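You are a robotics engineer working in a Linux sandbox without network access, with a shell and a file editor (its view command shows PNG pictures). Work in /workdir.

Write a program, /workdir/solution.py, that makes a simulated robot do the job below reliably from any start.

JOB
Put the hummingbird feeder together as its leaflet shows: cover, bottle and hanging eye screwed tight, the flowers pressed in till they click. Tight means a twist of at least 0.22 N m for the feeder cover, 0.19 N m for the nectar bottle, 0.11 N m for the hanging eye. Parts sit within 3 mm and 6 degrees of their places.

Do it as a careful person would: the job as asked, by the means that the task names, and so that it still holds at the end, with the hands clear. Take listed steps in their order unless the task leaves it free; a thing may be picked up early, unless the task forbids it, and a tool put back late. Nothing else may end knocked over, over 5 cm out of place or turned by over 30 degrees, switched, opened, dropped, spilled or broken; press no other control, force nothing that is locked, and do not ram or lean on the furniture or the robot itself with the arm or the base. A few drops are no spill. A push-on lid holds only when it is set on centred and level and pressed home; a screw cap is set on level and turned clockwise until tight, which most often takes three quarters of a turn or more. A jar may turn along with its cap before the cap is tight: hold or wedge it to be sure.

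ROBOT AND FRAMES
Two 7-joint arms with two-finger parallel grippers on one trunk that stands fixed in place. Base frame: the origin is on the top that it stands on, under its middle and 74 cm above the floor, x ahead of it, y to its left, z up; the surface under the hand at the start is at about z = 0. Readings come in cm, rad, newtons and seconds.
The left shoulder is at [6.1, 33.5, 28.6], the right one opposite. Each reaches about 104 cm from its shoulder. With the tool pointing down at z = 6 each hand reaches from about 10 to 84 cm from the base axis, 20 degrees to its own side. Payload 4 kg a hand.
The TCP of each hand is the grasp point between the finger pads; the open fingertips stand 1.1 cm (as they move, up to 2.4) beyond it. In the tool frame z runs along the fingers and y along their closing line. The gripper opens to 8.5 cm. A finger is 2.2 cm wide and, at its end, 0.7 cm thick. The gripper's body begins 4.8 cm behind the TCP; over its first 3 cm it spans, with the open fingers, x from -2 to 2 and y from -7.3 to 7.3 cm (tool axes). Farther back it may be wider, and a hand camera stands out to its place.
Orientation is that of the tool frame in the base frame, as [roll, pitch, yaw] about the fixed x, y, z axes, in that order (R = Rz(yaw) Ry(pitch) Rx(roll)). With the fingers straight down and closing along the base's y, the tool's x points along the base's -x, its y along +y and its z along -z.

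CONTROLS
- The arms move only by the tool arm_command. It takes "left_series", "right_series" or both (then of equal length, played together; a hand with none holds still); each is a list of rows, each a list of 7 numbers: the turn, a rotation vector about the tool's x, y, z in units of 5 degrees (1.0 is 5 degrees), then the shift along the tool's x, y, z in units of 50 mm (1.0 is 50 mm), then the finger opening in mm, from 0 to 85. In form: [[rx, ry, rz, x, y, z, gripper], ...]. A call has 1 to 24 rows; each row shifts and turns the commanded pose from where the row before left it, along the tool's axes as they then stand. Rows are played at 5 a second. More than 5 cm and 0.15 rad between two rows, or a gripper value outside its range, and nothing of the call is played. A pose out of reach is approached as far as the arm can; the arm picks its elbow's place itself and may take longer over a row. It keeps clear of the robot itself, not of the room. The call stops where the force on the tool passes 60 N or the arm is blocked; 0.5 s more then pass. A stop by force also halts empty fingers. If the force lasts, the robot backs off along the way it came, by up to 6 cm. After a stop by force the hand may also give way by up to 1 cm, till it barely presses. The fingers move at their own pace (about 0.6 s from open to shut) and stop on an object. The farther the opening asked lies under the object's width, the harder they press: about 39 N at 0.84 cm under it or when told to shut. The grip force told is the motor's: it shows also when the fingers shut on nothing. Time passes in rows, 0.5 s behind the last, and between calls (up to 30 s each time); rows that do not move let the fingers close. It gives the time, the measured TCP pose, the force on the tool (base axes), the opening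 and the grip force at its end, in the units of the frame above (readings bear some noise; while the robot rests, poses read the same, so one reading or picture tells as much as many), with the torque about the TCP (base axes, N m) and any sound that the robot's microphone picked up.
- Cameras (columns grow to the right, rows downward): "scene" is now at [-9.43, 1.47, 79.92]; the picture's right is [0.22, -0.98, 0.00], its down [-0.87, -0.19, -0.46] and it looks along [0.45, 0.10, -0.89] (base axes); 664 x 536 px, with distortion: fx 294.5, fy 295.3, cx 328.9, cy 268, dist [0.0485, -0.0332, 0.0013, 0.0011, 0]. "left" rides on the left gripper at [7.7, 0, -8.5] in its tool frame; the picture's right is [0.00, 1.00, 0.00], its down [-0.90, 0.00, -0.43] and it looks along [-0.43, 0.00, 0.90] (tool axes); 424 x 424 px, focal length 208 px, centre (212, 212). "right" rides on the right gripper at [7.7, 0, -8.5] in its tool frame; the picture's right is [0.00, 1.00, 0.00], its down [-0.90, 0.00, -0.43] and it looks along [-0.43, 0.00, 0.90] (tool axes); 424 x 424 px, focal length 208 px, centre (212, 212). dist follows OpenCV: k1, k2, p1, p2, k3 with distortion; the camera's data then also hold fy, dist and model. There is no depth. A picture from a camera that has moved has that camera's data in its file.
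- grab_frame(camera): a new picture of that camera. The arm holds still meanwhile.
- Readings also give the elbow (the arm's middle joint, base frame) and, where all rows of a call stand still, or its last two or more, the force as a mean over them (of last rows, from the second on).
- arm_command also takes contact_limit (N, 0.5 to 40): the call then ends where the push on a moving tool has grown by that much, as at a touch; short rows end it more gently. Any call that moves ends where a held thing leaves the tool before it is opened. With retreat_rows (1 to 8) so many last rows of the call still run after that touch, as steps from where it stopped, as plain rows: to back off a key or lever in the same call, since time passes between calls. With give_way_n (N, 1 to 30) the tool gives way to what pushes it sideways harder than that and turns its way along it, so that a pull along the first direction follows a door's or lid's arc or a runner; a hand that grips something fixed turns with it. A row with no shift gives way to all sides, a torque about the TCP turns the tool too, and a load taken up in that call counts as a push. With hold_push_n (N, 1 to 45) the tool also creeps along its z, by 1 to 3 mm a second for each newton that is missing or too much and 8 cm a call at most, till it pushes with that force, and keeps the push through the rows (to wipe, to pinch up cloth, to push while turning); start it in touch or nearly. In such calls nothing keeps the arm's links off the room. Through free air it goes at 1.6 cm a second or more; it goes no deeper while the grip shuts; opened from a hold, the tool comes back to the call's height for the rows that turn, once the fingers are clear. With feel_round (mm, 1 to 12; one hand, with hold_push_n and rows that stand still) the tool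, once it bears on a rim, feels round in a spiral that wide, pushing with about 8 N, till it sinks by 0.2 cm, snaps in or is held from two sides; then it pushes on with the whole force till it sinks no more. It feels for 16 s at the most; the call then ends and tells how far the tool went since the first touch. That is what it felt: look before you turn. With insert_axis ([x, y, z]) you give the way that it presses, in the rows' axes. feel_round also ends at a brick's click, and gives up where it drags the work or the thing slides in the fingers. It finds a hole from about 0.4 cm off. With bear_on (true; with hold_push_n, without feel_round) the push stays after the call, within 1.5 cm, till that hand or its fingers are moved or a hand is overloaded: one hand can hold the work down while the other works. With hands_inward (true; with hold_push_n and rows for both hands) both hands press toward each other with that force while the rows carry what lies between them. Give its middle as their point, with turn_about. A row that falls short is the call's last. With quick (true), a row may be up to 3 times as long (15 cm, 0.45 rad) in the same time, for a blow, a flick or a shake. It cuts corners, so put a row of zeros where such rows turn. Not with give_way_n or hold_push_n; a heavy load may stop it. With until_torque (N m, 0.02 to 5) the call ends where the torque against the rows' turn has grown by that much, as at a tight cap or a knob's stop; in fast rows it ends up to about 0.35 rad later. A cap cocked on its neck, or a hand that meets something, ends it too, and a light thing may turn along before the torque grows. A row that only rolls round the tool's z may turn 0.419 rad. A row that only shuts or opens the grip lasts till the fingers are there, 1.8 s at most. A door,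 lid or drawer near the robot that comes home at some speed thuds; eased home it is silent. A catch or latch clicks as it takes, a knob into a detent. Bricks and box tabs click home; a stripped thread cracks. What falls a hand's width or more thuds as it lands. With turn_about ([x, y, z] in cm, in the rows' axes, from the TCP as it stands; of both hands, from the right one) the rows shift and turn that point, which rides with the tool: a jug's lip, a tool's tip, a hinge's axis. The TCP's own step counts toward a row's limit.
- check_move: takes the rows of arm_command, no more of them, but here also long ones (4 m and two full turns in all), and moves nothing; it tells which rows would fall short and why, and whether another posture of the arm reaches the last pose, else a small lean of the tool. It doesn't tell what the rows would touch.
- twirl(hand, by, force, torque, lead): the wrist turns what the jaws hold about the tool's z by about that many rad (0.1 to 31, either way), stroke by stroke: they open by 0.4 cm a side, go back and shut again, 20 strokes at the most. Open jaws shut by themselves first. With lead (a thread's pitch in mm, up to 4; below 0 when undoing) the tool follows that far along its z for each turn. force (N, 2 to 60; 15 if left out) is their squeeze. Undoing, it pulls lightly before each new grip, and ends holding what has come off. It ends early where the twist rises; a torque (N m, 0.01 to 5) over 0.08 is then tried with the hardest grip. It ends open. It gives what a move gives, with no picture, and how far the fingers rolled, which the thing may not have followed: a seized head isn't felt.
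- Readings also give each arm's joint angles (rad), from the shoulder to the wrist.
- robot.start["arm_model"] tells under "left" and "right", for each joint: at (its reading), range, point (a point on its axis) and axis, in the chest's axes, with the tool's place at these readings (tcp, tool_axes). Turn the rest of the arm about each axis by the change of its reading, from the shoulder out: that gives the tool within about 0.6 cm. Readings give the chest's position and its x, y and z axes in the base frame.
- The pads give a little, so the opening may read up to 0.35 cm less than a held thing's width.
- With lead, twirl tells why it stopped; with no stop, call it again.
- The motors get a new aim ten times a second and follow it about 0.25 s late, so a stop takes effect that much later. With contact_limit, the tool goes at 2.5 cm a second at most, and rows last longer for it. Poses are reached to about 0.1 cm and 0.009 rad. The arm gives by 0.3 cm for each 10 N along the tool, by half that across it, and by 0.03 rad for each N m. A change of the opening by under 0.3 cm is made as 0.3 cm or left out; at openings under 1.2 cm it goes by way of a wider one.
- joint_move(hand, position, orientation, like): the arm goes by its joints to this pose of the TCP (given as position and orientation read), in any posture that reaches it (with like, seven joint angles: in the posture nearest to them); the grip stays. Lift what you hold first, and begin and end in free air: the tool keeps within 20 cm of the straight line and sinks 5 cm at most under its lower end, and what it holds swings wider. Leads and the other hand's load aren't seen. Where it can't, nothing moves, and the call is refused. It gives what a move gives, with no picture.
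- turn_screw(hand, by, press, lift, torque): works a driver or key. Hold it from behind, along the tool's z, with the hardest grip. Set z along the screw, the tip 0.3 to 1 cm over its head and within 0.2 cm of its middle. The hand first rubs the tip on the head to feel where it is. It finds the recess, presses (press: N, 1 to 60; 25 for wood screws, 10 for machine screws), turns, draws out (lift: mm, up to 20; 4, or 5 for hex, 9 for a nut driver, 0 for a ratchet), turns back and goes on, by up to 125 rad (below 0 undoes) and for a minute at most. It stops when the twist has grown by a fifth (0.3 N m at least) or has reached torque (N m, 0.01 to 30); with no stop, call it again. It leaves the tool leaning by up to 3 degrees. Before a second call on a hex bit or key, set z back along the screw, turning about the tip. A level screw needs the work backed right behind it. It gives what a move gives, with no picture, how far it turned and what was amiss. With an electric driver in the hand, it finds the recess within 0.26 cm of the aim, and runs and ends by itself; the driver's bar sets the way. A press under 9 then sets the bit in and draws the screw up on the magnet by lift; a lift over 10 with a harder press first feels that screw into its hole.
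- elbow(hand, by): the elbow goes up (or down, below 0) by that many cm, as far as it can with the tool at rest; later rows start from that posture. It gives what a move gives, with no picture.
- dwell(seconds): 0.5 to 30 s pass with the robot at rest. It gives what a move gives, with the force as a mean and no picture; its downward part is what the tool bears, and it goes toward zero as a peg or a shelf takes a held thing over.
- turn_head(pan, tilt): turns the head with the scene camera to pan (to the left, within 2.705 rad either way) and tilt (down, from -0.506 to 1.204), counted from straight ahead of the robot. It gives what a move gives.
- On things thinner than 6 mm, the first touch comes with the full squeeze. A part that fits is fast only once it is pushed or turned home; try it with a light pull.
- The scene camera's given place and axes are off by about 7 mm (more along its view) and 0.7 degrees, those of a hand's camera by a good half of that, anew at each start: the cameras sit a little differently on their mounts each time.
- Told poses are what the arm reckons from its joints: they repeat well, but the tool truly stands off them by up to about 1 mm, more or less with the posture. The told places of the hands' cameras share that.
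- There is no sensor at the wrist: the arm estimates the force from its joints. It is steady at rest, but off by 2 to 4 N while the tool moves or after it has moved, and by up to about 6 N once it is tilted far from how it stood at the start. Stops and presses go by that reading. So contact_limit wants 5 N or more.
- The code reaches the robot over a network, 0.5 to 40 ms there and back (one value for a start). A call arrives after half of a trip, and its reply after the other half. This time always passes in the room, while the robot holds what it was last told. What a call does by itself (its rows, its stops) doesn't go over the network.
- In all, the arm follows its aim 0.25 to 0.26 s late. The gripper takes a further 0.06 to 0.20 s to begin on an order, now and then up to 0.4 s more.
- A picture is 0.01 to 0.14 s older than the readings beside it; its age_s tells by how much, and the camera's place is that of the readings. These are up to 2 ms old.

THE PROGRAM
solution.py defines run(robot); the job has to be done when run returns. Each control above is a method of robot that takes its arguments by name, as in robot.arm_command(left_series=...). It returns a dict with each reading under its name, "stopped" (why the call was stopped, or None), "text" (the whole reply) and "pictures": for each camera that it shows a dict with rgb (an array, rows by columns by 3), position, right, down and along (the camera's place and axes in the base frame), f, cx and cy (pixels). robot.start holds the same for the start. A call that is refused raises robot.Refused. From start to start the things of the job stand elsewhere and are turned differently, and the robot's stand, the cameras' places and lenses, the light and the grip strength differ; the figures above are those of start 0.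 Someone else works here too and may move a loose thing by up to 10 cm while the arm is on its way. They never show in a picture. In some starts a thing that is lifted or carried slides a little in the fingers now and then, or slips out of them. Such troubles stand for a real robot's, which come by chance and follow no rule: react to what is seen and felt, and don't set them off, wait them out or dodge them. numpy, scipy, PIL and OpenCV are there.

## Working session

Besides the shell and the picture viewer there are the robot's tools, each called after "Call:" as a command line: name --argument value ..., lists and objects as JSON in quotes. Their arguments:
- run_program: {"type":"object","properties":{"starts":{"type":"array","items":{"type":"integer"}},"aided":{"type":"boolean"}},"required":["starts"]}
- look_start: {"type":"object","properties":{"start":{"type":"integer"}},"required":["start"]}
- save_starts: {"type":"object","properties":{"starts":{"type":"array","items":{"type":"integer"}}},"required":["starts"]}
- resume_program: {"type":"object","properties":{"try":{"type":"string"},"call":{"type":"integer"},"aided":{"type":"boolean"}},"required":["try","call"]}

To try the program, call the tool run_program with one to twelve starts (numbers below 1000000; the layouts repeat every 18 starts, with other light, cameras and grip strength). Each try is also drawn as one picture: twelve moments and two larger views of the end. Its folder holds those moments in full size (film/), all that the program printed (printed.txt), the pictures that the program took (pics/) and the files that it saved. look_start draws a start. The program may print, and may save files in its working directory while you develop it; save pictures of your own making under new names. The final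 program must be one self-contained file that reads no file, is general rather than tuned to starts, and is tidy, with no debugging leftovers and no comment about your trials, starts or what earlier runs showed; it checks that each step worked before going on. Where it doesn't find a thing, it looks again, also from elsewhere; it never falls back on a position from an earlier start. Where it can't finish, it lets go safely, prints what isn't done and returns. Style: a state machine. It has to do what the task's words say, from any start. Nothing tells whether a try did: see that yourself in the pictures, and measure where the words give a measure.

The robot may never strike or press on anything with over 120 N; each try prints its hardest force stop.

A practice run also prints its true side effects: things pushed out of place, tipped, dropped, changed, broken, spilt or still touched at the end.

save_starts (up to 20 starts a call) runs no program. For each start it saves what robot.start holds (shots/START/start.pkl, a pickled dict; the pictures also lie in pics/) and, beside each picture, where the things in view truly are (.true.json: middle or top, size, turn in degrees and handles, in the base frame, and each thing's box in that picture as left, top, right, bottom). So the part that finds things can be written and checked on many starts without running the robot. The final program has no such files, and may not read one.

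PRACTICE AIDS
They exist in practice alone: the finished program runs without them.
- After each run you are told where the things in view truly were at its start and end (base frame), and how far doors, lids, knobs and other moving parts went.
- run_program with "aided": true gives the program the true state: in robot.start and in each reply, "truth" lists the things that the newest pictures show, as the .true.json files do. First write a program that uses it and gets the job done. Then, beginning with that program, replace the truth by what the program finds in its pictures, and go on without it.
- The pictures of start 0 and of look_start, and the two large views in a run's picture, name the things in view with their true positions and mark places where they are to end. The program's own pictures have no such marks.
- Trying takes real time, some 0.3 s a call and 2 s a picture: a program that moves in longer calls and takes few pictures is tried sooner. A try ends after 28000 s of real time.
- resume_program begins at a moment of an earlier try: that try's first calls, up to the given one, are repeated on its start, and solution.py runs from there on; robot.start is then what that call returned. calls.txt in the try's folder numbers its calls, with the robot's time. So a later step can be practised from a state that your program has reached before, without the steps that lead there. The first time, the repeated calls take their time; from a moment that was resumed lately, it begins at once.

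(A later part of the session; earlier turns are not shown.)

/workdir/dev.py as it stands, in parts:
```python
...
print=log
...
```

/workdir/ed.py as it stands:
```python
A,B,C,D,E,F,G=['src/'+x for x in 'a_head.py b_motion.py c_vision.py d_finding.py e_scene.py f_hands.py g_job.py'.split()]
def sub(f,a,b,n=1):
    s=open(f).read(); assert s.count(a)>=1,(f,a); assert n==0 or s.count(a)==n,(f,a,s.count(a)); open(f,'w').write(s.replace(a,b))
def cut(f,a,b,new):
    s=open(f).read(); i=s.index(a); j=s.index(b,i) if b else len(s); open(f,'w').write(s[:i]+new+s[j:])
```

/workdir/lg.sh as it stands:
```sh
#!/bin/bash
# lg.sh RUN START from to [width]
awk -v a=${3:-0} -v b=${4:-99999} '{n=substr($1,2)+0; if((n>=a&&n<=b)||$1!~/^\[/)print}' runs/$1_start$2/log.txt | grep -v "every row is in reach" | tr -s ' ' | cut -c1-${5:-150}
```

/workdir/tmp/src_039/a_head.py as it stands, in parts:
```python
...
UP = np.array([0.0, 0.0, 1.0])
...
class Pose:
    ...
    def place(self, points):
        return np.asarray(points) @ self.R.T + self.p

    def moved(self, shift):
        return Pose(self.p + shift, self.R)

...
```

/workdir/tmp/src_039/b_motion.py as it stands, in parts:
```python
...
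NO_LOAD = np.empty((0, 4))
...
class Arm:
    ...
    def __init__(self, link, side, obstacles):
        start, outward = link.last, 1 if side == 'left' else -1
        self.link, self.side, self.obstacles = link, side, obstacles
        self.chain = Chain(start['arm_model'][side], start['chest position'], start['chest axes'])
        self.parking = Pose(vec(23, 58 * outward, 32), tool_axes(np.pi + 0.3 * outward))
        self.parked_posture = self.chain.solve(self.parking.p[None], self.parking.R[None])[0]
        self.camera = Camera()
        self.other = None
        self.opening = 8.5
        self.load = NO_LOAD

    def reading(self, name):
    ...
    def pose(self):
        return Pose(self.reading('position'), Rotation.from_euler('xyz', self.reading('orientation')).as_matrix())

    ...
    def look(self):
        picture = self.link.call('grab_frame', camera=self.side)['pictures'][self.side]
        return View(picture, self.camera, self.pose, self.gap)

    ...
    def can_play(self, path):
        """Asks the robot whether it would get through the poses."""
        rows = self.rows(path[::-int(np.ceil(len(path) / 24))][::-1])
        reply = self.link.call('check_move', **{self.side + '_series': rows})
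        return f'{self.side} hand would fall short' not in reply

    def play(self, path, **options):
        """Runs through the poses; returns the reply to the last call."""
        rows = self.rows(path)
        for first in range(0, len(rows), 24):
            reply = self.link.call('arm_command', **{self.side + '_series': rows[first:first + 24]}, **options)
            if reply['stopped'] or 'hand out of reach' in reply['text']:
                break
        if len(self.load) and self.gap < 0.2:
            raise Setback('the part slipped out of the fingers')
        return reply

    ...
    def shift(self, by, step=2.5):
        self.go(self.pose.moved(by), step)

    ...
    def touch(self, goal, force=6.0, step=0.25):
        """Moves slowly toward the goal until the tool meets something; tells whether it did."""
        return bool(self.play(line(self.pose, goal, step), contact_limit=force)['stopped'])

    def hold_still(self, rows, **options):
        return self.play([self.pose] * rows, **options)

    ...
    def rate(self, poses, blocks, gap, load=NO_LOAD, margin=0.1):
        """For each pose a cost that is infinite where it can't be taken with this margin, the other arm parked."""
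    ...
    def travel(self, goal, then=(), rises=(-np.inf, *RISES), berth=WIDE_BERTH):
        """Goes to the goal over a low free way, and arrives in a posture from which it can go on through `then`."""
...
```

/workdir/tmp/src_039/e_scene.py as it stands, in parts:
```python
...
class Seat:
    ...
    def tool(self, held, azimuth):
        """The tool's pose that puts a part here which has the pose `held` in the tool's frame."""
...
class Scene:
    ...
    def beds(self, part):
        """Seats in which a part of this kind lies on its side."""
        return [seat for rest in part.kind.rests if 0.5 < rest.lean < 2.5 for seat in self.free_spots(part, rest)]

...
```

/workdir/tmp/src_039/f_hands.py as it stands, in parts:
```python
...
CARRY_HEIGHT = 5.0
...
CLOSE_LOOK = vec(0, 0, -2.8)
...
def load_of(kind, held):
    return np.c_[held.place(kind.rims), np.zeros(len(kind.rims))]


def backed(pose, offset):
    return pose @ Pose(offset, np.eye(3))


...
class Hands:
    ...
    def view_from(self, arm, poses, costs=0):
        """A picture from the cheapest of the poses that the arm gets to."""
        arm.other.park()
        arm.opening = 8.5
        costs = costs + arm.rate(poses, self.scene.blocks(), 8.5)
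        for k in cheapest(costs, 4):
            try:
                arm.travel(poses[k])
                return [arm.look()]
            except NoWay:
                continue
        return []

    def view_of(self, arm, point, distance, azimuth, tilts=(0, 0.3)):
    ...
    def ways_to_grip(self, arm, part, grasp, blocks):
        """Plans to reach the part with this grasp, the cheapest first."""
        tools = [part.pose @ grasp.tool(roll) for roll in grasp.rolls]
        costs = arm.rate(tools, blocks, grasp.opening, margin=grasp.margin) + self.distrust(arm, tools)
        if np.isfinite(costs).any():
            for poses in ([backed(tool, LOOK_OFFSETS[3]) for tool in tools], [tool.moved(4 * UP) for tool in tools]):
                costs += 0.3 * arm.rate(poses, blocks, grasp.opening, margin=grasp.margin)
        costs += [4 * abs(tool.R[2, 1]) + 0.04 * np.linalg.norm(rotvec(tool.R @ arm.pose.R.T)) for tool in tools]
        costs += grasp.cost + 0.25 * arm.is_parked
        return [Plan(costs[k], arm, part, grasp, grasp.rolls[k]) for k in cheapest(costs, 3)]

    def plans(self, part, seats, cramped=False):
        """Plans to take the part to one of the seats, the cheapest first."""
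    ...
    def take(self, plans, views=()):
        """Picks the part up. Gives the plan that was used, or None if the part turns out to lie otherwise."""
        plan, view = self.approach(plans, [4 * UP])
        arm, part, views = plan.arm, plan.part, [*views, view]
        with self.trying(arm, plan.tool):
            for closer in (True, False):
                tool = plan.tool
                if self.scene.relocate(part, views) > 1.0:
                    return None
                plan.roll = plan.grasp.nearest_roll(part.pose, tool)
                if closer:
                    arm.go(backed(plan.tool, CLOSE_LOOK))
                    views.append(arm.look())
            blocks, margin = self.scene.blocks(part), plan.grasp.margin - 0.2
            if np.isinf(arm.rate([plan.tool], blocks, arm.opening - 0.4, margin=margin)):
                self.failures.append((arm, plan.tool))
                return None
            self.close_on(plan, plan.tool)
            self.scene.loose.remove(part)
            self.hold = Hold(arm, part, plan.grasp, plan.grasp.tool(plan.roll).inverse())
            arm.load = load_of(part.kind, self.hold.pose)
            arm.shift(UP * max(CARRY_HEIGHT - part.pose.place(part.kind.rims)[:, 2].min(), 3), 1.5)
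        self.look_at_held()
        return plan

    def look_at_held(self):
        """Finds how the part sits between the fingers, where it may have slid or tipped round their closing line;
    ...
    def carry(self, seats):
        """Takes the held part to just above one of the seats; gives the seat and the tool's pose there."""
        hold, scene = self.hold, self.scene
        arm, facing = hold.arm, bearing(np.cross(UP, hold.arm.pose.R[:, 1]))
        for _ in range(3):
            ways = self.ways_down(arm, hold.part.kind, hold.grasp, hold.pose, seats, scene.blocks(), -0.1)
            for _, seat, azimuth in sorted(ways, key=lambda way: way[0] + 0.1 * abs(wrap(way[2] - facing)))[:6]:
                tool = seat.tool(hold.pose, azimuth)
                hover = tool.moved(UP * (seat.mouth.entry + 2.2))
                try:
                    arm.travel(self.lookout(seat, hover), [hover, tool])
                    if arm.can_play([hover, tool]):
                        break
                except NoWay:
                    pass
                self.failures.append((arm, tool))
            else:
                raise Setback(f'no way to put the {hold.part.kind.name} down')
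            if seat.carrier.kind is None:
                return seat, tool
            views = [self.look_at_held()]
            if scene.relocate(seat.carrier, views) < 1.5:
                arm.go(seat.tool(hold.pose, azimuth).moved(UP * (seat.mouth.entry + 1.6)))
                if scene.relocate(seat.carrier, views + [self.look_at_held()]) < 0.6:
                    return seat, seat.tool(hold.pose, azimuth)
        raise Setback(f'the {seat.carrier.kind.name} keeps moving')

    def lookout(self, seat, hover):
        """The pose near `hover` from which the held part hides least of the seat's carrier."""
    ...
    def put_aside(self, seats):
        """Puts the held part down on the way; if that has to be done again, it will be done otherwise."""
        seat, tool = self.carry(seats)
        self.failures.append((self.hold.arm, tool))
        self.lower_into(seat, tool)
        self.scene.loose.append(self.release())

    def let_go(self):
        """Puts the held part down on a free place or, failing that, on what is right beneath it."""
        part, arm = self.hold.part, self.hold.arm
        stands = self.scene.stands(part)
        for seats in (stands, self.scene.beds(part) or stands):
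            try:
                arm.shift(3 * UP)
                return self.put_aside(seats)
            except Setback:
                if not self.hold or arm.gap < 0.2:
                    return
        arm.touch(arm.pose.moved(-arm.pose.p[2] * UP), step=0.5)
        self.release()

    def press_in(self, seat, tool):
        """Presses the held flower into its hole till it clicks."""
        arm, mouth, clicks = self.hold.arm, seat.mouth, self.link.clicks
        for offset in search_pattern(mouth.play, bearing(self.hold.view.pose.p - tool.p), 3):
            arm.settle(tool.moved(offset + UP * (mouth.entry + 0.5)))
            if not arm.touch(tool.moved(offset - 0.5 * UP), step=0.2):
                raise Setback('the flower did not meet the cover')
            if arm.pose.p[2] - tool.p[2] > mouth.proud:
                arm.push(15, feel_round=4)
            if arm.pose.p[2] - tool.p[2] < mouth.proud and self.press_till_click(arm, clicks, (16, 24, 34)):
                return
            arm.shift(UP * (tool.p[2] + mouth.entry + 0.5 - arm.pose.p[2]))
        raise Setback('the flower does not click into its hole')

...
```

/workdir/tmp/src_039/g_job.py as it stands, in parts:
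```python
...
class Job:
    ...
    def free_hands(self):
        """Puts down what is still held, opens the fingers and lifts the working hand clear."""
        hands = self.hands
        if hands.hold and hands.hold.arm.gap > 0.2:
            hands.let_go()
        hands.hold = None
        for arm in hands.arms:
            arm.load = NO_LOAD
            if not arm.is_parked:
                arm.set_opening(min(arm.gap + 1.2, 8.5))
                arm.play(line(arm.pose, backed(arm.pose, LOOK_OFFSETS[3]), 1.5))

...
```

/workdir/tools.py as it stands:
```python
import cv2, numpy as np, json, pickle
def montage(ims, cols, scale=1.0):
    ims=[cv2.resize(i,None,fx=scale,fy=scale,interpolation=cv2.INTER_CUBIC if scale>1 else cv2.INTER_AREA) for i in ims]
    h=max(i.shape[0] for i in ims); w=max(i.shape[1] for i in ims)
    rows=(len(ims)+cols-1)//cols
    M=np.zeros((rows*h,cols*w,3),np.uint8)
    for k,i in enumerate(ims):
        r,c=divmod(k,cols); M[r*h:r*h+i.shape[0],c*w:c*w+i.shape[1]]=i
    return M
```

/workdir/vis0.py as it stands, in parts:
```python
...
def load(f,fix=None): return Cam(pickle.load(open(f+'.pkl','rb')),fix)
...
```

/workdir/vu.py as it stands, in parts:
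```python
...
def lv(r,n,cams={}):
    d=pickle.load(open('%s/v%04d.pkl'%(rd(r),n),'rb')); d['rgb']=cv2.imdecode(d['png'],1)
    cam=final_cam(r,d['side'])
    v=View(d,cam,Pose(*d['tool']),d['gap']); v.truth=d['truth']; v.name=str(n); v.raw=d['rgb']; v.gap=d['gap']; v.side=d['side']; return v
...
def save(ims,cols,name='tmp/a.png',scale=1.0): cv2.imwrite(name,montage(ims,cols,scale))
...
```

```bash
cd /workdir; cat src/e_scene.py; sed -n 1,130p src/d_finding.py
```

```text
# ---------------------------------------------------------------- the feeder and what lies about

@dataclass(frozen=True)
class Mouth:
    """How a part goes into its place: how much higher it stops if it misses, how much higher it may stop and
    still be in, and how far off to the side it may be."""
    entry: float = 0.0
    proud: float = np.inf
    play: float = 0.0


@dataclass
class Joint:
    """Where a part sits on the feeder: the height of its foot over the basin's when it is set on and when it is
    home, the turns that take it home, and the share of its contour that pictures have to confirm there."""
    set_on: float
    home: float
    mouth: Mouth
    turns: float = 0.0
    least_share: float = 0.42


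JOINTS = {RING: Joint(0.6, 0.6, Mouth(2.8, 0.2, 0.1)),
          COVER: Joint(2.9, 2.4, Mouth(0.5, 0.28, 0.14), 1.0, 0.62),
          FLOWER: Joint(2.6, 2.6, Mouth(1.2, 0.9, 0.3)),
          BOTTLE: Joint(4.55, 3.85, Mouth(1.25, 0.7, 0.14), 2.3),
          MOAT: Joint(17.1, 17.1, Mouth(3.45, 1.0, 0.13)),
          EYE: Joint(19.9, 19.3, Mouth(0.65, 0.36, 0.12), 6.0, 0.3)}
STACK = RING, COVER, BOTTLE, MOAT, EYE


@dataclass(eq=False)
class Seat:
    """A place to put a part: a point of its axis (`anchor`) goes to `offset` in the carrier's frame.
    `tolls` tell for each heading of a lying part how hard it is to go on from there."""
    carrier: Part
    offset: np.ndarray
    mouth: Mouth = Mouth()
    lean: float = 0.0
    anchor: float = 0.0
    hole: int = None
    tolls: np.ndarray = (0.0,)

    @property
    def azimuths(self):
        return ALL_ROUND + (0 if self.hole is None else bearing(self.carrier.pose.R @ self.offset))

    def toll(self, pose):
        return self.tolls[round(bearing(pose.axis) / TURN * len(self.tolls)) % len(self.tolls)]

    def pose(self, angle):
        """The pose of a part that lies here with its top toward this angle."""
        R = rot(UP * (angle + np.pi / 2)) @ rot([self.lean, 0, 0])
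        return Pose(self.carrier.pose.place(self.offset) - R[:, 2] * self.anchor, R)

    def tool(self, held, azimuth):
        """The tool's pose that puts a part here which has the pose `held` in the tool's frame."""
        spin = rot(UP * np.pi / 2 * (abs(held.axis[1]) > 0.7))
        tilt = np.arctan2(spin[0] @ held.axis, -held.axis[2])
        R = tool_axes(azimuth, tilt - np.sign(tilt) * self.lean) @ spin
        if self.lean == 0:
            R = rot(np.cross(R @ held.axis, UP)) @ R
        return Pose(self.carrier.pose.place(self.offset) - R @ held.place(UP * self.anchor), R)


class Scene:
    """What is known of the things on the table. `mounted` tells for each kind of part on the feeder how many
    turns it has been given, `flowers` for each filled hole whether its flower is pressed home."""

    def __init__(self):
        self.table = None
        self.feeder = None
        self.mounted = {}
        self.tight = set()
        self.flowers = {}
        self.loose = []

    def blocks(self, without=None):
        if self.feeder is None:
            return [block((30, 0), 18, (40, 90))] + [block((58 + z / 2, 0), z + 7, (10, 90)) for z in (14, 21)]
        parts = [self.feeder, self.table.holder, *self.table.sleeves, *self.loose]
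        parts += [self.on_feeder(FLOWER, hole) for hole in self.flowers]
        return self.table.blocks + [b for part in parts if part is not without for b in part.blocks]

    def things(self, near, without=None):
        """What else may show in a picture of this place."""
        parts = [self.feeder, self.table.holder, *self.table.sleeves, *self.loose]
        return [part.thing for part in parts
                if part is not without and flat_distance(part.middle, near) < 9 + part.kind.radius + part.middle[2]]

    def upper_works(self):
        """The feeder without its red parts, beside or on which something may lie."""
        pieces = [(colour, points) for colour, points in self.feeder.kind.shape if colour != RED]
        return [([(HIDDEN, np.zeros((3, 3)))] + pieces, self.feeder.pose)]

    def height(self, kind):
        joint = JOINTS[kind]
        turns = joint.turns if kind in self.tight else self.mounted.get(kind, 0)
        return np.interp(turns, (0, joint.turns), (joint.set_on, joint.home))

    def seat(self, kind, hole=None):
        beside = 0 if hole is None else heading(HOLE_ANGLES[hole]) * HOLE_RING
        return Seat(self.feeder, UP * self.height(kind) + beside, JOINTS[kind].mouth, hole=hole)

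    def on_feeder(self, kind, hole=None):
        return Part(kind, self.feeder.pose @ Pose(self.seat(kind, hole).offset, np.eye(3)))

    def feeder_kind(self, without=None):
        """The basin with what is on it so far."""
        shape, profile = list(BASIN_SHAPE), list(BASIN.profile)
        lid = sum((HOLE_SHAPES[hole] for hole in range(5) if hole not in self.flowers), LID_SHAPE)
        bottle = [(HIDDEN, points) for _, points in GLASS_SHAPE] + CAP_SHAPE + STUD_SHAPE * (MOAT not in self.mounted)
        for kind, pieces in zip(STACK, (HOOPS_SHAPE, lid, bottle, MOAT_SHAPE, [(HIDDEN, EYE_SHAPE[0][1])])):
            if kind in self.mounted and kind is not without:
                shape += shifted(pieces, UP * self.height(kind))
                profile += [(self.height(kind) + top, radius) for top, radius in kind.profile]
        for hole in self.flowers if without is not FLOWER else ():
            shape += shifted(BLOSSOM_SHAPE, self.seat(FLOWER, hole).offset)
        turns = np.arange(40) * TURN / 40 if 0 < len(self.flowers) < 5 else FIFTH_ROUND
        rest = Rest(0, 2, 2, (0, max(radius for _, radius in profile)), turns if COVER in self.mounted else (0.0,))
        return Kind('feeder', shape, RED, sorted(profile), [rest], (), 0.25, 1, (RED,))

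    def mount(self, kind, turns=0.0):
        """Notes that the part is on the feeder and has been given so many turns, or with None that it is not."""
        self.mounted = {other: given for other, given in {**self.mounted, kind: turns}.items() if given is not None}
        self.feeder.kind = self.feeder_kind()

    def plant(self, hole, pressed):
        """Notes that the hole holds a flower, or with None that it does not."""
        self.flowers = {other: state for other, state in {**self.flowers, hole: pressed}.items() if state is not None}
        self.feeder.kind = self.feeder_kind()

    def relocate(self, part, views):
        """Brings the pose of a part, the feeder or a fixture up to date; tells how far it is seen to have moved."""
        others, turns = self.things(part.middle, part), [0.0]
        views = [view for view in views if len(view.contour([part.thing, *others])[0]) > 15]
        if not views:
            return 0.0
        if part is self.feeder:
            turns = wrap(np.array(part.kind.rests[0].turns), TURN if 0 < len(self.flowers) < 5 else TURN / 5)
        turn = max(turns, key=lambda turn: likeness((part.kind.shape, part.pose.turned(UP * turn)), views, others)
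                   - 0.02 * abs(turn))
        found = measure(Part(part.kind, part.pose.turned(UP * turn)), views, self.table, others)
        found.score = min(found.score, likeness(found.thing, views[-1:], others, part.kind.marks, unseen=1))
        known, rivals = [other for other in [self.feeder, *self.loose] if other is not part], []
        if found.credit < CONVINCING and len(part.kind.rests) > 1:
            rivals += search(part.kind, views, self.table, known, around(found.middle, 0.7 * part.kind.length + 2), 1,
                             self.table.support(found.middle, part.kind), self.upper_works())
        if found.score < max(part.kind.least_score, 0.6 * part.score) and part.kind not in (HOLDER, SLEEVE):
            rivals += search(part.kind, views[-1:], self.table, known, around(part.middle, 20), 3)
        for rival in distinct(rivals)[:1]:
            found = rival if rival.credit > found.credit + 0.1 and rival.score > part.kind.least_score else found
        if found.score < DOUBTFUL * part.kind.least_score:
            raise Setback(f'the {part.kind.name} is not where it was')
        moved = np.linalg.norm(found.middle - part.middle) + 2 * np.linalg.norm(found.pose.axis - part.pose.axis)
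        part.pose, part.score = found.pose, found.score
        return moved

    def find_mounted(self, kind, views):
        """The part as the views show it in its seat, or None if it isn't there."""
        guess, others = self.on_feeder(kind).pose, [(self.feeder_kind(kind).shape, self.feeder.pose)]
        shape = CAP_SHAPE if kind is BOTTLE else kind.shape
        guesses = [guess.turned(UP * turn) for turn in ((0.0,) if kind is COVER else kind.rests[0].turns)]
        guess = max(guesses, key=lambda pose: likeness((shape, pose), views, others))
        pose, share = fit(shape, guess, [0.06, 0.06, 0.2, 0.015, 0.015, 0.3], views, others)
        return Part(kind, pose, share) if share > JOINTS[kind].least_share else None

    def stands_over(self, part, height):
        """Whether the part is clearly higher on the feeder than this."""
        return part.pose.p[2] - self.feeder.pose.p[2] > height + 0.3

    def read_feeder(self, views):
        """Corrects what is noted of the feeder: its top part may have fallen off, or the next one into its seat.
        Of the loose parts it keeps only one that has got stuck on its way down."""
        self.relocate(self.feeder, views)
        self.loose = []
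        for kind in STACK[max(len(self.mounted) - 1, 0):len(self.mounted) + 1]:
            if kind not in self.tight:
                part, turns = self.find_mounted(kind, views), self.mounted.get(kind, 0.0)
                if part and not turns and self.stands_over(part, JOINTS[kind].set_on):
                    self.loose.append(part)
                self.mount(kind, turns if part and not self.loose else None)
            if kind not in self.tight and (kind not in self.mounted or JOINTS[kind].turns):
                break
        others = [(self.feeder_kind(FLOWER).shape, self.feeder.pose)]
        for hole in [hole for hole in range(5) if COVER in self.tight and not self.flowers.get(hole)]:
            blossom = BLOSSOM_SHAPE, self.on_feeder(FLOWER, hole).pose
            seen = [view.contrast([blossom, *others]).get(YELLOW, (0, 0)) for view in views]
            shown = [contrast for contrast, pixels in seen if pixels > 20]
            if shown:
                self.plant(hole, False if max(shown) > 0.1 else None)

    def find_feeder(self, views):
        self.table = Table(views)
        feeders = search(self.feeder.kind, views, self.table, [], around(self.feeder.middle, 18), 3)
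        if not feeders:
            raise Setback('the feeder is not in sight')
        self.feeder.pose = min(feeders, key=lambda found: flat_distance(found.middle, self.feeder.middle)).pose

    def missing(self, kind):
        """How many parts of this kind are still to go on the feeder and have not been seen clearly."""
        wanted = 5 - len(self.flowers) if kind is FLOWER else int(kind not in self.mounted)
        return wanted - sum(part.kind is kind and part.score > kind.least_score for part in self.loose)

    def take_stock(self, views):
        """Looks for the missing parts; tells whether all have been seen clearly by now."""
        if COVER in self.tight:
            self.table.deck = self.on_feeder(COVER).pose.place(UP * COVER.profile[0][0])
        for kind in filter(self.missing, (*STACK, FLOWER)):
            doubtful = [part for part in self.loose if part.kind is kind and part.score <= kind.least_score]
            known, count = [part for part in self.loose if part not in doubtful], self.missing(kind)
            found = search(kind, views, self.table, [self.feeder, *known], self.table.area, 5 + 2 * count)
            if COVER in self.tight and kind in (FLOWER, EYE):
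                for floor, reach in ((self.table.deck[2], COVER.radius), (BOARD_TOP + 0.5, RING.radius + 1)):
                    found += search(kind, views, self.table, [self.feeder, *known], around(self.feeder.middle, reach),
                                    2, floor, self.upper_works())
            self.loose = known + distinct(found + doubtful)[:count]
        return not any(map(self.missing, (*STACK, FLOWER)))

    def shows_well(self, part):
        """Whether the part is seen as exactly as its seat demands; brass stands out only against the board."""
        ends = part.pose.place([0 * UP, part.kind.length * UP])
        return part.kind is not EYE or all(self.table.support(end, EYE) == BOARD_TOP for end in ends)

    def in_way_of_ring(self):
        return [part for part in self.loose if part.kind is not RING
                and flat_distance(part.pose.place(part.kind.rims), self.feeder.middle).min() < RING.radius + 0.3]

    def stands(self, part):
        """Seats away from the feeder in which a part of this kind stands upright."""
        if part.kind is BOTTLE:
            return [Seat(self.table.holder, 0 * UP, Mouth(1.5, 0.8, 0.25))]
        if part.kind is FLOWER:
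            return [Seat(sleeve, SLEEVE_FLOOR * UP, Mouth(1.1, 0.6, 0.12)) for sleeve in self.table.sleeves[1:] if all(
                flat_distance(other.middle, sleeve.middle) > (1 if other is part else other.kind.radius + 2.5)
                for other in [self.feeder, *self.loose])]
        return self.free_spots(part, part.kind.rests[0])

    def beds(self, part):
        """Seats in which a part of this kind lies on its side."""
        return [seat for rest in part.kind.rests if 0.5 < rest.lean < 2.5 for seat in self.free_spots(part, rest)]

    def free_spots(self, part, rest):
        """The roomiest places on the board, for the part at this rest."""
        board, kind = self.table.board, part.kind
        grid = corners(np.arange(-8, 7, 2), np.arange(-26, 27, 2), (0,))
        blocks = [b for b in self.blocks(part) if b[5] > BOARD_TOP] + [block(self.feeder.middle, 9, radius=9)]
        spheres = np.c_[board.place(grid) + [0, 0, 0.1], np.zeros(len(grid))][:, None]
        room = np.minimum(clearance(spheres + [0, 0, 99, 0], [(*b[:5], 200) for b in blocks]),
                          (BOARD_HALF - np.abs(grid[:, :2])).min(1))
        room -= max(kind.radius, np.sin(rest.lean) * kind.length / 2)
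        spots = []
        while len(spots) < 4 and room.max() > (2.5 if spots else 0.5):
            spots.append(grid[room.argmax()])
            room[flat_distance(grid, spots[-1]) < 10] = 0
        anchor = kind.length / 2 if rest.lean else 0
        height = rest.height + (anchor - rest.anchor) * np.cos(rest.lean) + 0.25
        return [Seat(Part(None, board), spot + UP * height, lean=rest.lean, anchor=anchor) for spot in spots]


# ---------------------------------------------------------------- the parts

@dataclass
class Rest:
    """A way in which a part can lie: its lean, a point on its axis and that point's height over the support,
    the inner and outer radius of the patch of colour that it then shows, and the turns worth trying."""
    lean: float
    anchor: float
    height: float
    band: tuple
    turns: np.ndarray = (0.0,)

    def pose(self, spot, support, turn):
        R = rot(UP * turn) @ rot([self.lean, 0, 0])
        return Pose(vec(*spot[:2], support + self.height) - R[:, 2] * self.anchor, R)


DOUBTFUL = 0.7
CONVINCING = 0.62
FIFTH_ROUND = np.arange(8) * TURN / 40
ALL_ROUND = np.arange(24) * TURN / 24
FINELY_ROUND = np.arange(360) * TURN / 360


@dataclass(eq=False)
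class Grasp:
    """A way to hold a part: at `height` on its axis, with the tool tilted from that axis, rolled round it and
    spun round its own. The point held lies `depth` behind the fingertips, `aside` of the pads' middle and
    `outward` of the axis."""
    height: float
    width: float
    opening: float
    tilt: float
    depth: float
    aside: float = 0.0
    cost: float = 0.0
    rolls: np.ndarray = tuple(ALL_ROUND)
    outward: float = 0.0
    spin: float = 0.0
    margin: float = 0.1

    @property
    def is_round(self):
        return len(self.rolls) >= len(ALL_ROUND)

    @property
    def release(self):
        return min(self.opening, self.width + 1.2)

    @property
    def cramped(self):
        """The same grasp for a narrow place: the fingers open less, and their tips may graze."""
        rolls = FINELY_ROUND[::5] if self.is_round else self.rolls
        return replace(self, opening=min(self.opening, self.width + 0.8), rolls=rolls, margin=-0.2)

    def tool(self, roll):
        """The tool's pose in the part's frame."""
        R = tool_axes(roll, self.tilt) @ rot(UP * self.spin)
        return Pose(UP * self.height + R @ [self.aside, self.outward, self.depth - finger_tip(self.width)], R)

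    def nearest_roll(self, pose, tool):
        """The roll at which a part with this pose is gripped with the least turn of the tool."""
        rolls = FINELY_ROUND if self.is_round else self.rolls
        return max(rolls, key=lambda roll: np.trace(pose.R @ self.tool(roll).R @ tool.R.T))


def both_ways(height, width, opening, *ways):
    """Grasps from rows of tilt, depth, aside and cost, with the camera on the high side or on the low side."""
    return [Grasp(height, width, opening, sign * tilt, depth, sign * aside, cost + 0.1 * (sign < 0))
            for tilt, depth, aside, cost in ways for sign in ((1, -1) if tilt else (1,))]


@dataclass(eq=False)
class Kind:
    """A kind of part. `profile` holds the top and the radius of each of its sections; it is taken to rest askew
    where that explains a share of its contour greater by `steadiness`; `marks` are the colours it is known by."""
    name: str
    shape: list
    colour: int
    profile: list
    rests: list
    grasps: list = ()
    least_score: float = 0.35
    steadiness: float = 0.08
    marks: tuple = range(HIDDEN)

    @property
    def length(self):
        return self.profile[-1][0]

    @property
    def radius(self):
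        return max(radius for _, radius in self.profile)

    @property
    def rims(self):
        """Points on the part's outside, in its own frame."""
        lows = [0] + [top for top, _ in self.profile]
        return np.vstack([heading(ALL_ROUND[::2]) * radius + UP * z for low, (top, radius) in zip(lows, self.profile)
                          for z in np.linspace(low, top, 2 + int((top - low) / 4))])


BASIN = Kind('nectar basin', BASIN_SHAPE, RED, [(0.6, 6.3), (3.4, 5.7)], [Rest(0, 2, 2, (0, 6.3))], steadiness=1)
RING = Kind('perch ring', RING_SHAPE, RED, [(1, 8.5)], [Rest(0, 0.7, 0.7, (5.7, 8.5), FIFTH_ROUND)],
            [Grasp(0.6, 0.72, 1.4, 0, 0.25, rolls=HOLE_ANGLES + TURN / 10 + side * np.pi / 2, outward=side * 8.15)
             for side in (1, -1)])
COVER = Kind('feeder cover', COVER_SHAPE, RED, [(1.4, 6.25), (3.4, 2.1)], [Rest(0, 1.2, 1.2, (0, 6.3), FIFTH_ROUND)],
             both_ways(2.6, 4.2, 6, (0, 0.85, 0, 0), (0.35, 0.6, 0.3, 2)))
FLOWER = Kind('flower', FLOWER_SHAPE, YELLOW, [(1.15, 0.35), (2.4, 1.25)],
              [Rest(0, 2.3, 2.3, (0, 0.6)), Rest(1.07, 0.6, 0.58, (0, 0.6), ALL_ROUND),
               Rest(np.pi / 2, 0.6, 1.2, (0, 0.6), ALL_ROUND), Rest(np.pi, 0.5, 1.9, (0, 0.6))],
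              both_ways(1.98, 2.45, 3.7, (0, 0.45, 0, 0), (0.3, 0.4, 0.6, 0.3), (0.55, 0.36, 0.68, 0.6),
                        (0.8, 0.33, 0.68, 1), (0.85, 0.35, -0.2, 1.5), (1.1, 0.45, 0, 1.5), (1.35, 0.6, 0, 2),
                        (1.57, 0.7, 0, 2), (1.95, 0.5, 0.2, 2.5), (2.35, 0.3, 0, 3))
              + both_ways(0.4, 0.68, 2, (2.35, 0.28, -0.35, 3.2)), 0.3, 0.15)
BOTTLE = Kind('nectar bottle', BOTTLE_SHAPE, RED, [(2.2, 1.55), (13.25, 2.88), (16.7, 0.3)],
              [Rest(0, 13, 13, (0, 2.9)), Rest(np.pi / 2, 12.65, 2.85, (0, 1.2), ALL_ROUND)],
              both_ways(12.65, 5.75, 7.6, (0, 1.8, 0, 0))
              + [grasp for height, cost in ((8.2, 1), (6.6, 1.2), (10, 1.4)) for grasp in both_ways(
                  height, 5.65, 7.2, (1.1, 0.9, 0, cost), (1.33, 0.9, 0, cost + 0.1), (1.57, 0.9, 0, cost + 0.2))
                 + both_ways(height, 5.65, 7.2, (1.9, 0.9, 0, cost + 0.8))], 0.17)
MOAT = Kind('ant moat', MOAT_SHAPE, RED, [(2.2, 2.7)],
            [Rest(0, 1.6, 1.6, (0, 2.7)), Rest(1.48, 1.1, 2.6, (0, 2), ALL_ROUND), Rest(np.pi, 1.1, 1.1, (0, 2.7))],
            both_ways(1.5, 5.35, 6.8, (0, 0.9, 0, 0), (0.35, 0.8, 0.2, 0.4), (0.75, 0.7, 0.3, 1), (1.0, 0.7, 0.3, 1.5),
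                      (1.57, 0.9, 0, 2)) + both_ways(0.8, 5.1, 6.8, (2.35, 0.6, 0, 2.5)))
EYE = Kind('hanging eye', EYE_SHAPE, BRASS, [(1.9, 0.8), (4.8, 1.5)],
           [Rest(0, 2.4, 2.4, (0, 1.5), ALL_ROUND[:12]), Rest(1.76, 2.4, 0.7, (0, 2), ALL_ROUND)],
           [Grasp(3.3, 0.63, 4.2, tilt, 0.9 - abs(tilt), cost=abs(tilt), rolls=(0, np.pi)) for tilt in (0, 0.4, -0.4)]
           + both_ways(0.8, 1.58, 3.2, (1.57, 0.6, 0, 1), (1.4, 0.45, -0.1, 1.1), (1.76, 0.6, 0, 1.2),
                       (1.57, 0.4, 0, 1.5), (2.0, 0.35, 0, 2), (1.15, 0.3, -0.33, 2.2))
```

```bash
cd /workdir; cat > e.py <<'EOF'
from ed import *
sub(B,'''        self.opening = 8.5
        self.load = NO_LOAD
''','''        self.opening = 8.5
        self.load, self.grip = NO_LOAD, 0.0
''')
sub(B,'''    @property
    def is_parked(self):
''','''    @property
    def has_lost_grip(self):
        """Whether the fingers have shut farther than they did on their load."""
        return len(self.load) > 0 and self.gap < max(self.grip - 0.5, 0.2)

    @property
    def is_parked(self):
''')
sub(B,'''        if len(self.load) and self.gap < 0.2:
            raise''','''        if self.has_lost_grip:
            raise''')
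sub(F,'''            if np.isinf(arm.rate([plan.tool], blocks, arm.opening - 0.4, margin=margin)):
''','''            if (np.isinf(arm.rate([plan.tool], blocks, arm.opening - 0.4, margin=margin))
                    or not arm.can_play([plan.tool, plan.tool.moved(4 * UP)])):
''')
sub(F,'''            arm.load = load_of(part.kind, self.hold.pose)
            arm.shift(UP * max(CARRY_HEIGHT - part.pose.place(part.kind.rims)[:, 2].min(), 3), 1.5)
        self.look_at_held()
        return plan
''','''            arm.load, arm.grip = load_of(part.kind, self.hold.pose), arm.gap
            arm.shift(UP * max(CARRY_HEIGHT - part.pose.place(part.kind.rims)[:, 2].min(), 3), 1.5)
        self.look_at_held()
        arm.hold_still(1)
        return plan
''')
cut(F,'    def let_go(self):','    def press_in(','''    def let_go(self):
        """Puts the held part down on a free place or, failing that, on what is right beneath it."""
        part, arm = self.hold.part, self.hold.arm
        stands = self.scene.stands(part)
        for seats in (stands, self.scene.beds(part) or stands):
            with suppress(Setback):
                if self.hold and not arm.has_lost_grip:
                    arm.shift(3 * UP)
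                    self.put_aside(seats)
        self.hold, arm.load = None, NO_LOAD
        if arm.opening == 0 and arm.gap > 0.2:
            arm.touch(arm.pose.moved(-arm.pose.p[2] * UP), step=0.5)

''')
sub(G,'''        if hands.hold and hands.hold.arm.gap > 0.2:
            hands.let_go()
        hands.hold = None
        for arm in hands.arms:
            arm.load = NO_LOAD
            if not arm.is_parked:
''','''        if hands.hold:
            hands.let_go()
        for arm in hands.arms:
            if not arm.is_parked:
''')
EOF
python3 e.py; head -40 src/a_head.py; grep -n "suppress\|except NoWay\|except Setback\|except Refusal" src/*; for r in 031 036 039; do for d in runs/${r}_start*; do echo $d $(grep -A14 "plan .* nectar bottle tilt [^0]" $d/log.txt | grep -E "plan|lowered" | sed -E 's/.*(tilt [-0-9.]+ h [0-9.]+).* to (.*)/\1 \2/; s/.*lowered (\[[^]]*\]).*/\1/' | cut -c1-70 | tr '\n' '|'); done; done | grep tilt
```

```text
"""Puts a hummingbird feeder together: ring, cover, five flowers, bottle, ant moat, hanging eye.

Lengths are in cm, angles in rad, forces in N; places are in the robot's base frame.
"""
from collections import Counter
from contextlib import contextmanager
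from copy import copy
from dataclasses import dataclass, replace
from enum import Enum
from itertools import cycle, pairwise, product

import cv2
import numpy as np
from scipy.linalg import block_diag
from scipy.spatial.transform import Rotation

UP = np.array([0.0, 0.0, 1.0])
TURN = 2 * np.pi
TABLE_TOP = 0.0
BOARD_TOP = 0.9
BOARD_HALF = np.array([17.0, 35.0])


class Setback(Exception):
    """A step did not work out; the state machine looks again and repeats it."""


class NoWay(Setback):
    """The arm finds no free way to a pose."""


class Refusal(Setback):
    """The robot has refused a call."""


# ---------------------------------------------------------------- geometry

def vec(*values):
    return np.array(values, float)

src/b_motion.py:388:        except Refusal:
src/f_hands.py:80:            except NoWay:
src/f_hands.py:113:        except Setback:
src/f_hands.py:193:            except NoWay:
src/f_hands.py:284:                except NoWay:
src/f_hands.py:347:            with suppress(Setback):
src/g_job.py:63:            except Setback as setback:
src/g_job.py:246:        except Setback as setback:
runs/031_start46 tilt -1.33 h 8.20 feeder|tilt 1.10 h 8.20 feeder|[0.24]|[348 526s] plan right nectar bottle tilt 0.00 h 12.65 cost 0.04 tool|
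runs/031_start53 tilt 1.10 h 8.20 feeder|[-0.05]|[327 498s] plan right nectar bottle tilt 0.00 h 12.65 cost 0.06 tool|
runs/031_start65 tilt -1.33 h 8.20 feeder|[1.16, 1.2, 0.97, 1.18, 1.17, 1.16, 1.07, 1.17, -0.03]|[494 819s] plan right nectar bottle tilt 0.00 h 12.65 cost 0.06 tool|
runs/036_start73 tilt 1.57 h 8.20 feeder|tilt 1.57 h 8.20 feeder|[0.93, 1.11, 0.08]|
runs/036_start74 tilt -1.33 h 8.20 feeder|[1.23, 1.23, 1.09, 1.23, 1.1, 1.21, 1.12, 1.21, -0.01]|[407 616s] plan right nectar bottle tilt 0.00 h 12.65 cost 0.05 tool|
runs/036_start75 tilt -1.33 h 8.20 feeder|[-0.08]|[425 752s] plan left nectar bottle tilt 0.00 h 12.65 cost 0.09 tool |
runs/036_start79 tilt -1.10 h 8.20 feeder|tilt -1.57 h 8.20 feeder|
runs/039_start100 tilt -1.33 h 8.20 feeder|tilt 1.10 h 8.20 feeder|[-0.05]|
runs/039_start101 tilt -1.33 h 8.20 feeder|[1.56, 1.56, 1.55, 1.56, 1.55, 1.56, 1.55, 1.58, 1.53, 1.58, 1.53, 1.5|
runs/039_start107 tilt 1.10 h 8.20 feeder|[0.95, 0.03]|
runs/039_start91 tilt -1.57 h 8.20 feeder|[-0.02]|
runs/039_start92 tilt -1.33 h 6.60 feeder|tilt -1.33 h 8.20 feeder|[0.76, 0.93, -0.11]|
runs/039_start93 tilt -1.33 h 8.20 feeder|[0.89, 1.16, -0.07]|
```

```bash
cd /workdir; cat > e.py <<'EOF'
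from ed import *
sub(A,'from contextlib import contextmanager','from contextlib import contextmanager, suppress')
sub(F,'''        self.hold, arm.load = None, NO_LOAD
        if arm.opening == 0''','''        self.hold, arm.load = None, NO_LOAD
        arm.hold_still(1)
        if arm.opening == 0''')
sub(F,'''            try:
                arm.travel(poses[k])
                return [arm.look()]
            except NoWay:
                continue
''','''            with suppress(NoWay):
                arm.travel(poses[k])
                return [arm.look()]
''')
sub(F,'''            try:
                if np.isfinite(costs).any():
                    arm.travel(lookouts[costs.argmin()], [backed(tool, CLOSE_LOOK), tool, *map(tool.moved, then)])
                    if arm.can_play([tool, *map(tool.moved, then)]):
                        return plan, arm.look()
            except NoWay:
                pass
''','''            with suppress(NoWay):
                if np.isfinite(costs).any():
                    arm.travel(lookouts[costs.argmin()], [backed(tool, CLOSE_LOOK), tool, *map(tool.moved, then)])
                    if arm.can_play([tool, *map(tool.moved, then)]):
                        return plan, arm.look()
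''')
sub(F,'''                try:
                    arm.travel(self.lookout(seat, hover), [hover, tool])
                    if arm.can_play([hover, tool]):
                        break
                except NoWay:
                    pass
''','''                with suppress(NoWay):
                    arm.travel(self.lookout(seat, hover), [hover, tool])
                    if arm.can_play([hover, tool]):
                        break
''')
EOF
python3 e.py; cat > u35.py <<'EOF'
import glob,re
for f in sorted(glob.glob('runs/03[1-9]_start*/trace.txt')):
    seq=None
    for l in open(f):
        m=re.match(r'(\d+) \S+ (\S+) (\w) n\d+ sum \[.*?\] g(\d+) .* gap (\S+)',l)
        if not m or m[2]!='arm_c': continue
        n,g,gap=int(m[1]),int(m[4]),float(m[5])
        if g==0:
            if seq is None: seq=[(n,gap)]
            else: seq.append((n,gap))
        elif seq:
            lo=min(seq,key=lambda s:s[1])
            if seq[0][1]-lo[1]>0.17: print(f.split('/')[1],seq[0],[s for s in seq if seq[0][1]-s[1]>0.17][:4],seq[-1])
            seq=None
EOF
python3 u35.py
```

```text
031_start46 (379, 6.05) [(380, 5.63), (381, 5.63)] (381, 5.63)
031_start65 (114, 4.16) [(115, 1.56), (116, 0.0)] (116, 0.0)
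036_start73 (91, 4.22) [(92, 1.75), (93, 0.0)] (93, 0.0)
036_start75 (205, 2.32) [(211, 0.0)] (211, 0.0)
039_start106 (72, 0.64) [(73, 0.0)] (73, 0.0)
039_start106 (456, 5.75) [(457, 5.56), (460, 0.52), (463, 0.56), (465, 0.56)] (472, 0.56)
```

```bash
cd /workdir; cat > e.py <<'EOF'
from ed import *
sub(B,'''        """Whether the fingers have shut farther than they did on their load."""
        return len(self.load) > 0 and self.gap < max(self.grip - 0.5, 0.2)''','''        """Whether the fingers have shut farther than their load should let them."""
        return len(self.load) > 0 and self.gap < max(self.load_width - 0.7, 0.2)''')
sub(B,'self.load, self.grip = NO_LOAD, 0.0','self.load, self.load_width = NO_LOAD, 0.0')
sub(F,'arm.load, arm.grip = load_of(part.kind, self.hold.pose), arm.gap','arm.load, arm.load_width = load_of(part.kind, self.hold.pose), plan.grasp.width')
EOF
python3 e.py; ./lg.sh 039 101 400 430 170;  ./lg.sh 039 101 600 680 170; cat vu.py
```

```text
[401 624s] plan right nectar bottle tilt -1.33 h 8.20 cost 1.75 tool z [-0.22 0.11 -0.97] to feeder
[401 624s] seen bottle [ 46.29 -18.86 3.72] lean 92 moved 0.23 score 0.59
[403 626s] seen bottle [ 46.3 -18.86 3.77] lean 92 moved 0.08 score 0.65
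[413 635s] gap 5.59
[415 636s] held bottle [ 46.28 -18.91 8.06] lean 91 ch [-0.03 -0.03 0.08] 0.6d 
[421 650s] held bottle [35.56 -0.86 21.32] lean 0 ch [ 0.08 0.03 -0.14] 0.5d 
[421 650s] seen feeder [26.19 8.74 2.64] lean 0 moved 0.36 score 0.64
[423 652s] held bottle [26.23 8.65 16.65] lean 1 ch [ 0.15 -0.04 -0.23] 0.9d 
[423 652s] seen feeder [26.28 8.63 2.72] lean 0 moved 0.17 score 0.56
[606 801s] lowered [1.56, 1.56, 1.55, 1.56, 1.55, 1.56, 1.55, 1.58, 1.53, 1.58, 1.53, 1.54, 1.55, 1.55, 1.56, 1.59, 1.52, 1.56, 1.56, 1.57, 1.51, 1.58, 1.58, 1.56, 1.55, 
[606 801s] setback: the nectar bottle does not go into its seat
[606 801s] step: recover
[614 813s] held bottle [ 42.41 -20.15 15.19] lean 1 ch [ 0.07 -0.06 0.03] 0.5d 
[614 813s] seen holder [ 42.44 -24.36 1.65] lean 0 moved 0.23 score 0.26
[616 815s] held bottle [ 42.44 -24.44 12.25] lean 1 ch [0.02 0.06 0.27] 1.3d 
[616 815s] seen holder [ 42.42 -24.23 1.67] lean 0 moved 0.15 score 0.17
# offline tools for dev-build runs
import glob,pickle,time,sys,os
exec(''.join(open(f).read() for f in sorted(glob.glob('src/?_*.py'))))
from tools import montage
np.set_printoptions(precision=2,suppress=True,linewidth=200)
def rd(r): return 'runs/'+r if os.path.isdir('runs/'+r) else sorted(glob.glob('runs/%s*'%r))[-1]
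def final_cam(r,side,cache={}):
    if (r,side) not in cache:
        m,c,_=pickle.load(open(sorted(glob.glob(rd(r)+'/state????.pkl'))[-1],'rb'))['arms'][side=='right']; cam=cache[r,side]=Camera(); cam.mount=Pose(*m); cam.cast=c; cam.calibrated=True
    return cache[r,side]
def lv(r,n,cams={}):
    d=pickle.load(open('%s/v%04d.pkl'%(rd(r),n),'rb')); d['rgb']=cv2.imdecode(d['png'],1)
    cam=final_cam(r,d['side'])
    v=View(d,cam,Pose(*d['tool']),d['gap']); v.truth=d['truth']; v.name=str(n); v.raw=d['rgb']; v.gap=d['gap']; v.side=d['side']; return v
def nums(r,a=0,b=99999): return [n for n in (int(f[-8:-4]) for f in sorted(glob.glob(rd(r)+'/v????.pkl'))) if a<=n<=b]
def lvs(r,a,b): return [lv(r,n) for n in nums(r,a,b)]
KINDS={k.name:k for k in (RING,COVER,FLOWER,BOTTLE,MOAT,EYE)}
import textwrap
_s=open('src/d_finding.py').read(); SUR=textwrap.dedent(_s[_s.index('        self.surroundings = '):_s.index('    def support(')])
def scene_of(r,n=None):
    fs=sorted(glob.glob(rd(r)+'/state????.pkl')); f=[f for f in fs if n is None or int(f[-8:-4])<=n][-1]; d=pickle.load(open(f,'rb'))
    s=Scene(); t=s.table=Table.__new__(Table); t.__dict__.update(d['table']); t.board=Pose(*d['board']); t.leaflet=Pose(*d['leaflet'])
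    t.holder=Part(HOLDER,t.board.moved(vec(11.5,-30,0))); t.sleeves=[Part(SLEEVE,t.board.moved(vec(-7.05,12.5+5*k,0))) for k in range(5)]
    x,y=t.board.p[:2]; t.area=(0,y-46),(x+32,y+46); t.deck=None
    exec(SUR,dict(globals(),self=t,x=x,y=y))
    s.mounted={KINDS[k]:h for k,h in d['mounted'].items()}; s.flowers=d['flowers']; s.tight={KINDS[k] for k in d.get('tight',[])}
    if 'tight' not in d: s.tight={k for k,h in s.mounted.items() if JOINTS[k].turns and h==JOINTS[k].home}; s.mounted={k:0 for k in s.mounted}; s.flowers={h:True for h in s.flowers}
    pass; s.feeder=Part(BASIN,Pose(*d['feeder'])); s.feeder.kind=s.feeder_kind()
    s.loose=[Part(KINDS[n],Pose(*p),sc) for n,p,sc in d['loose']]; return s
def tr(v,name): return [t for t in v.truth or [] if name in t['name']]
def draw(v,things=(),centre=None,half=212,scale=1,others=(),reach=2):
    u,w=v.project(centre) if centre is not None else (212,212); u0,w0=u-half,w-half
    im=cv2.warpAffine(v.raw[:,:,::-1],np.array([[scale,0,-u0*scale],[0,scale,-w0*scale]],float),(int(2*half*scale),)*2,flags=cv2.INTER_CUBIC)
    im=(255*(im/255.)**.8).astype(np.uint8)
    for th in things:
        P,N,C=v.contour([th,*others])
        if not len(P): continue
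        o,c=v.edges(P,N,C,reach)
        for a,oo,cc in zip((v.project(P)-[u0,w0])*scale,o,c):
            cv2.circle(im,(int(a[0]*8),int(a[1]*8)),5,(255,255,0) if cc>.5 and abs(oo)<1.1 else (255,0,255),-1,cv2.LINE_AA,3)
    im=im[::-1,::-1].copy(); cv2.putText(im,v.name,(4,14),0,.45,(255,255,255),1); return im
def save(ims,cols,name='tmp/a.png',scale=1.0): cv2.imwrite(name,montage(ims,cols,scale))
class FakeRobot:
    Refused=KeyError
    def __init__(s,n): s.start=pickle.load(open('shots/%d/start.pkl'%(n%18),'rb'))
def hands_of(s,n):
    h=Hands(FakeRobot(n),s); h.link.last=dict(h.link.last)
    for a in h.arms:
        h.link.last[a.side+'_joint angles']=a.parked_posture.tolist(); h.link.last[a.side+'_position']=a.parking.p.tolist(); h.link.last[a.side+'_orientation']=Rotation.from_matrix(a.parking.R).as_euler('xyz').tolist()
    return h
def pose_at(r,n):
    import re
    l=[l for l in open(rd(r)+'/trace.txt') if l.startswith('%d '%n)][0]
    p,o=(vec(*re.search(' '+k+r'\[(.*?)\]',l).group(1).split()) for k in 'po'); return Pose(p,Rotation.from_euler('xyz',o).as_matrix())
```

```bash
cd /workdir; cat > u36.py <<'EOF'
from vu import *
r='039_start101'
ims=[]
for n in (403,415,421,423,614,616):
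    v=lv(r,n); im=v.raw[::-1,::-1,::-1].copy(); cv2.putText(im,str(n),(4,14),0,.45,(255,255,255),1); ims.append(im)
save(ims,3,scale=1.2)
EOF
python3 u36.py; grep -n "BOTTLE_SHAPE\|GLASS_SHAPE\|CAP_SHAPE\|STUD_SHAPE" -A2 src/c_vision.py | head -30
```

```text
60:CAP_SHAPE = drum(RED, 12.15, 13.02, 2.86) + drum(RED, 13.02, 13.3, 2.86, 2.6)
61:GLASS_SHAPE = (drum(GLASS, 0.05, 0.2, 1.45, 1.57) + drum(GLASS, 0.2, 2.2, 1.57) + drum(GLASS, 2.2, 3.9, 1.57, 2.69)
62-               + drum(GLASS, 3.9, 4.6, 2.69, 2.84) + drum(GLASS, 4.6, 12.15, 2.84))
63:STUD_SHAPE = drum(STEEL, 13.3, 16.7, 0.26)
64:BOTTLE_SHAPE = GLASS_SHAPE + CAP_SHAPE + STUD_SHAPE
65-MOAT_SHAPE = drum(RED, 0, 2.2, 2.45, 2.71)
66-EYE_SHAPE = drum(BRASS, 0, 1.9, 0.77) + wire_loop(BRASS, 3.17, 1.19, 0.3)
```

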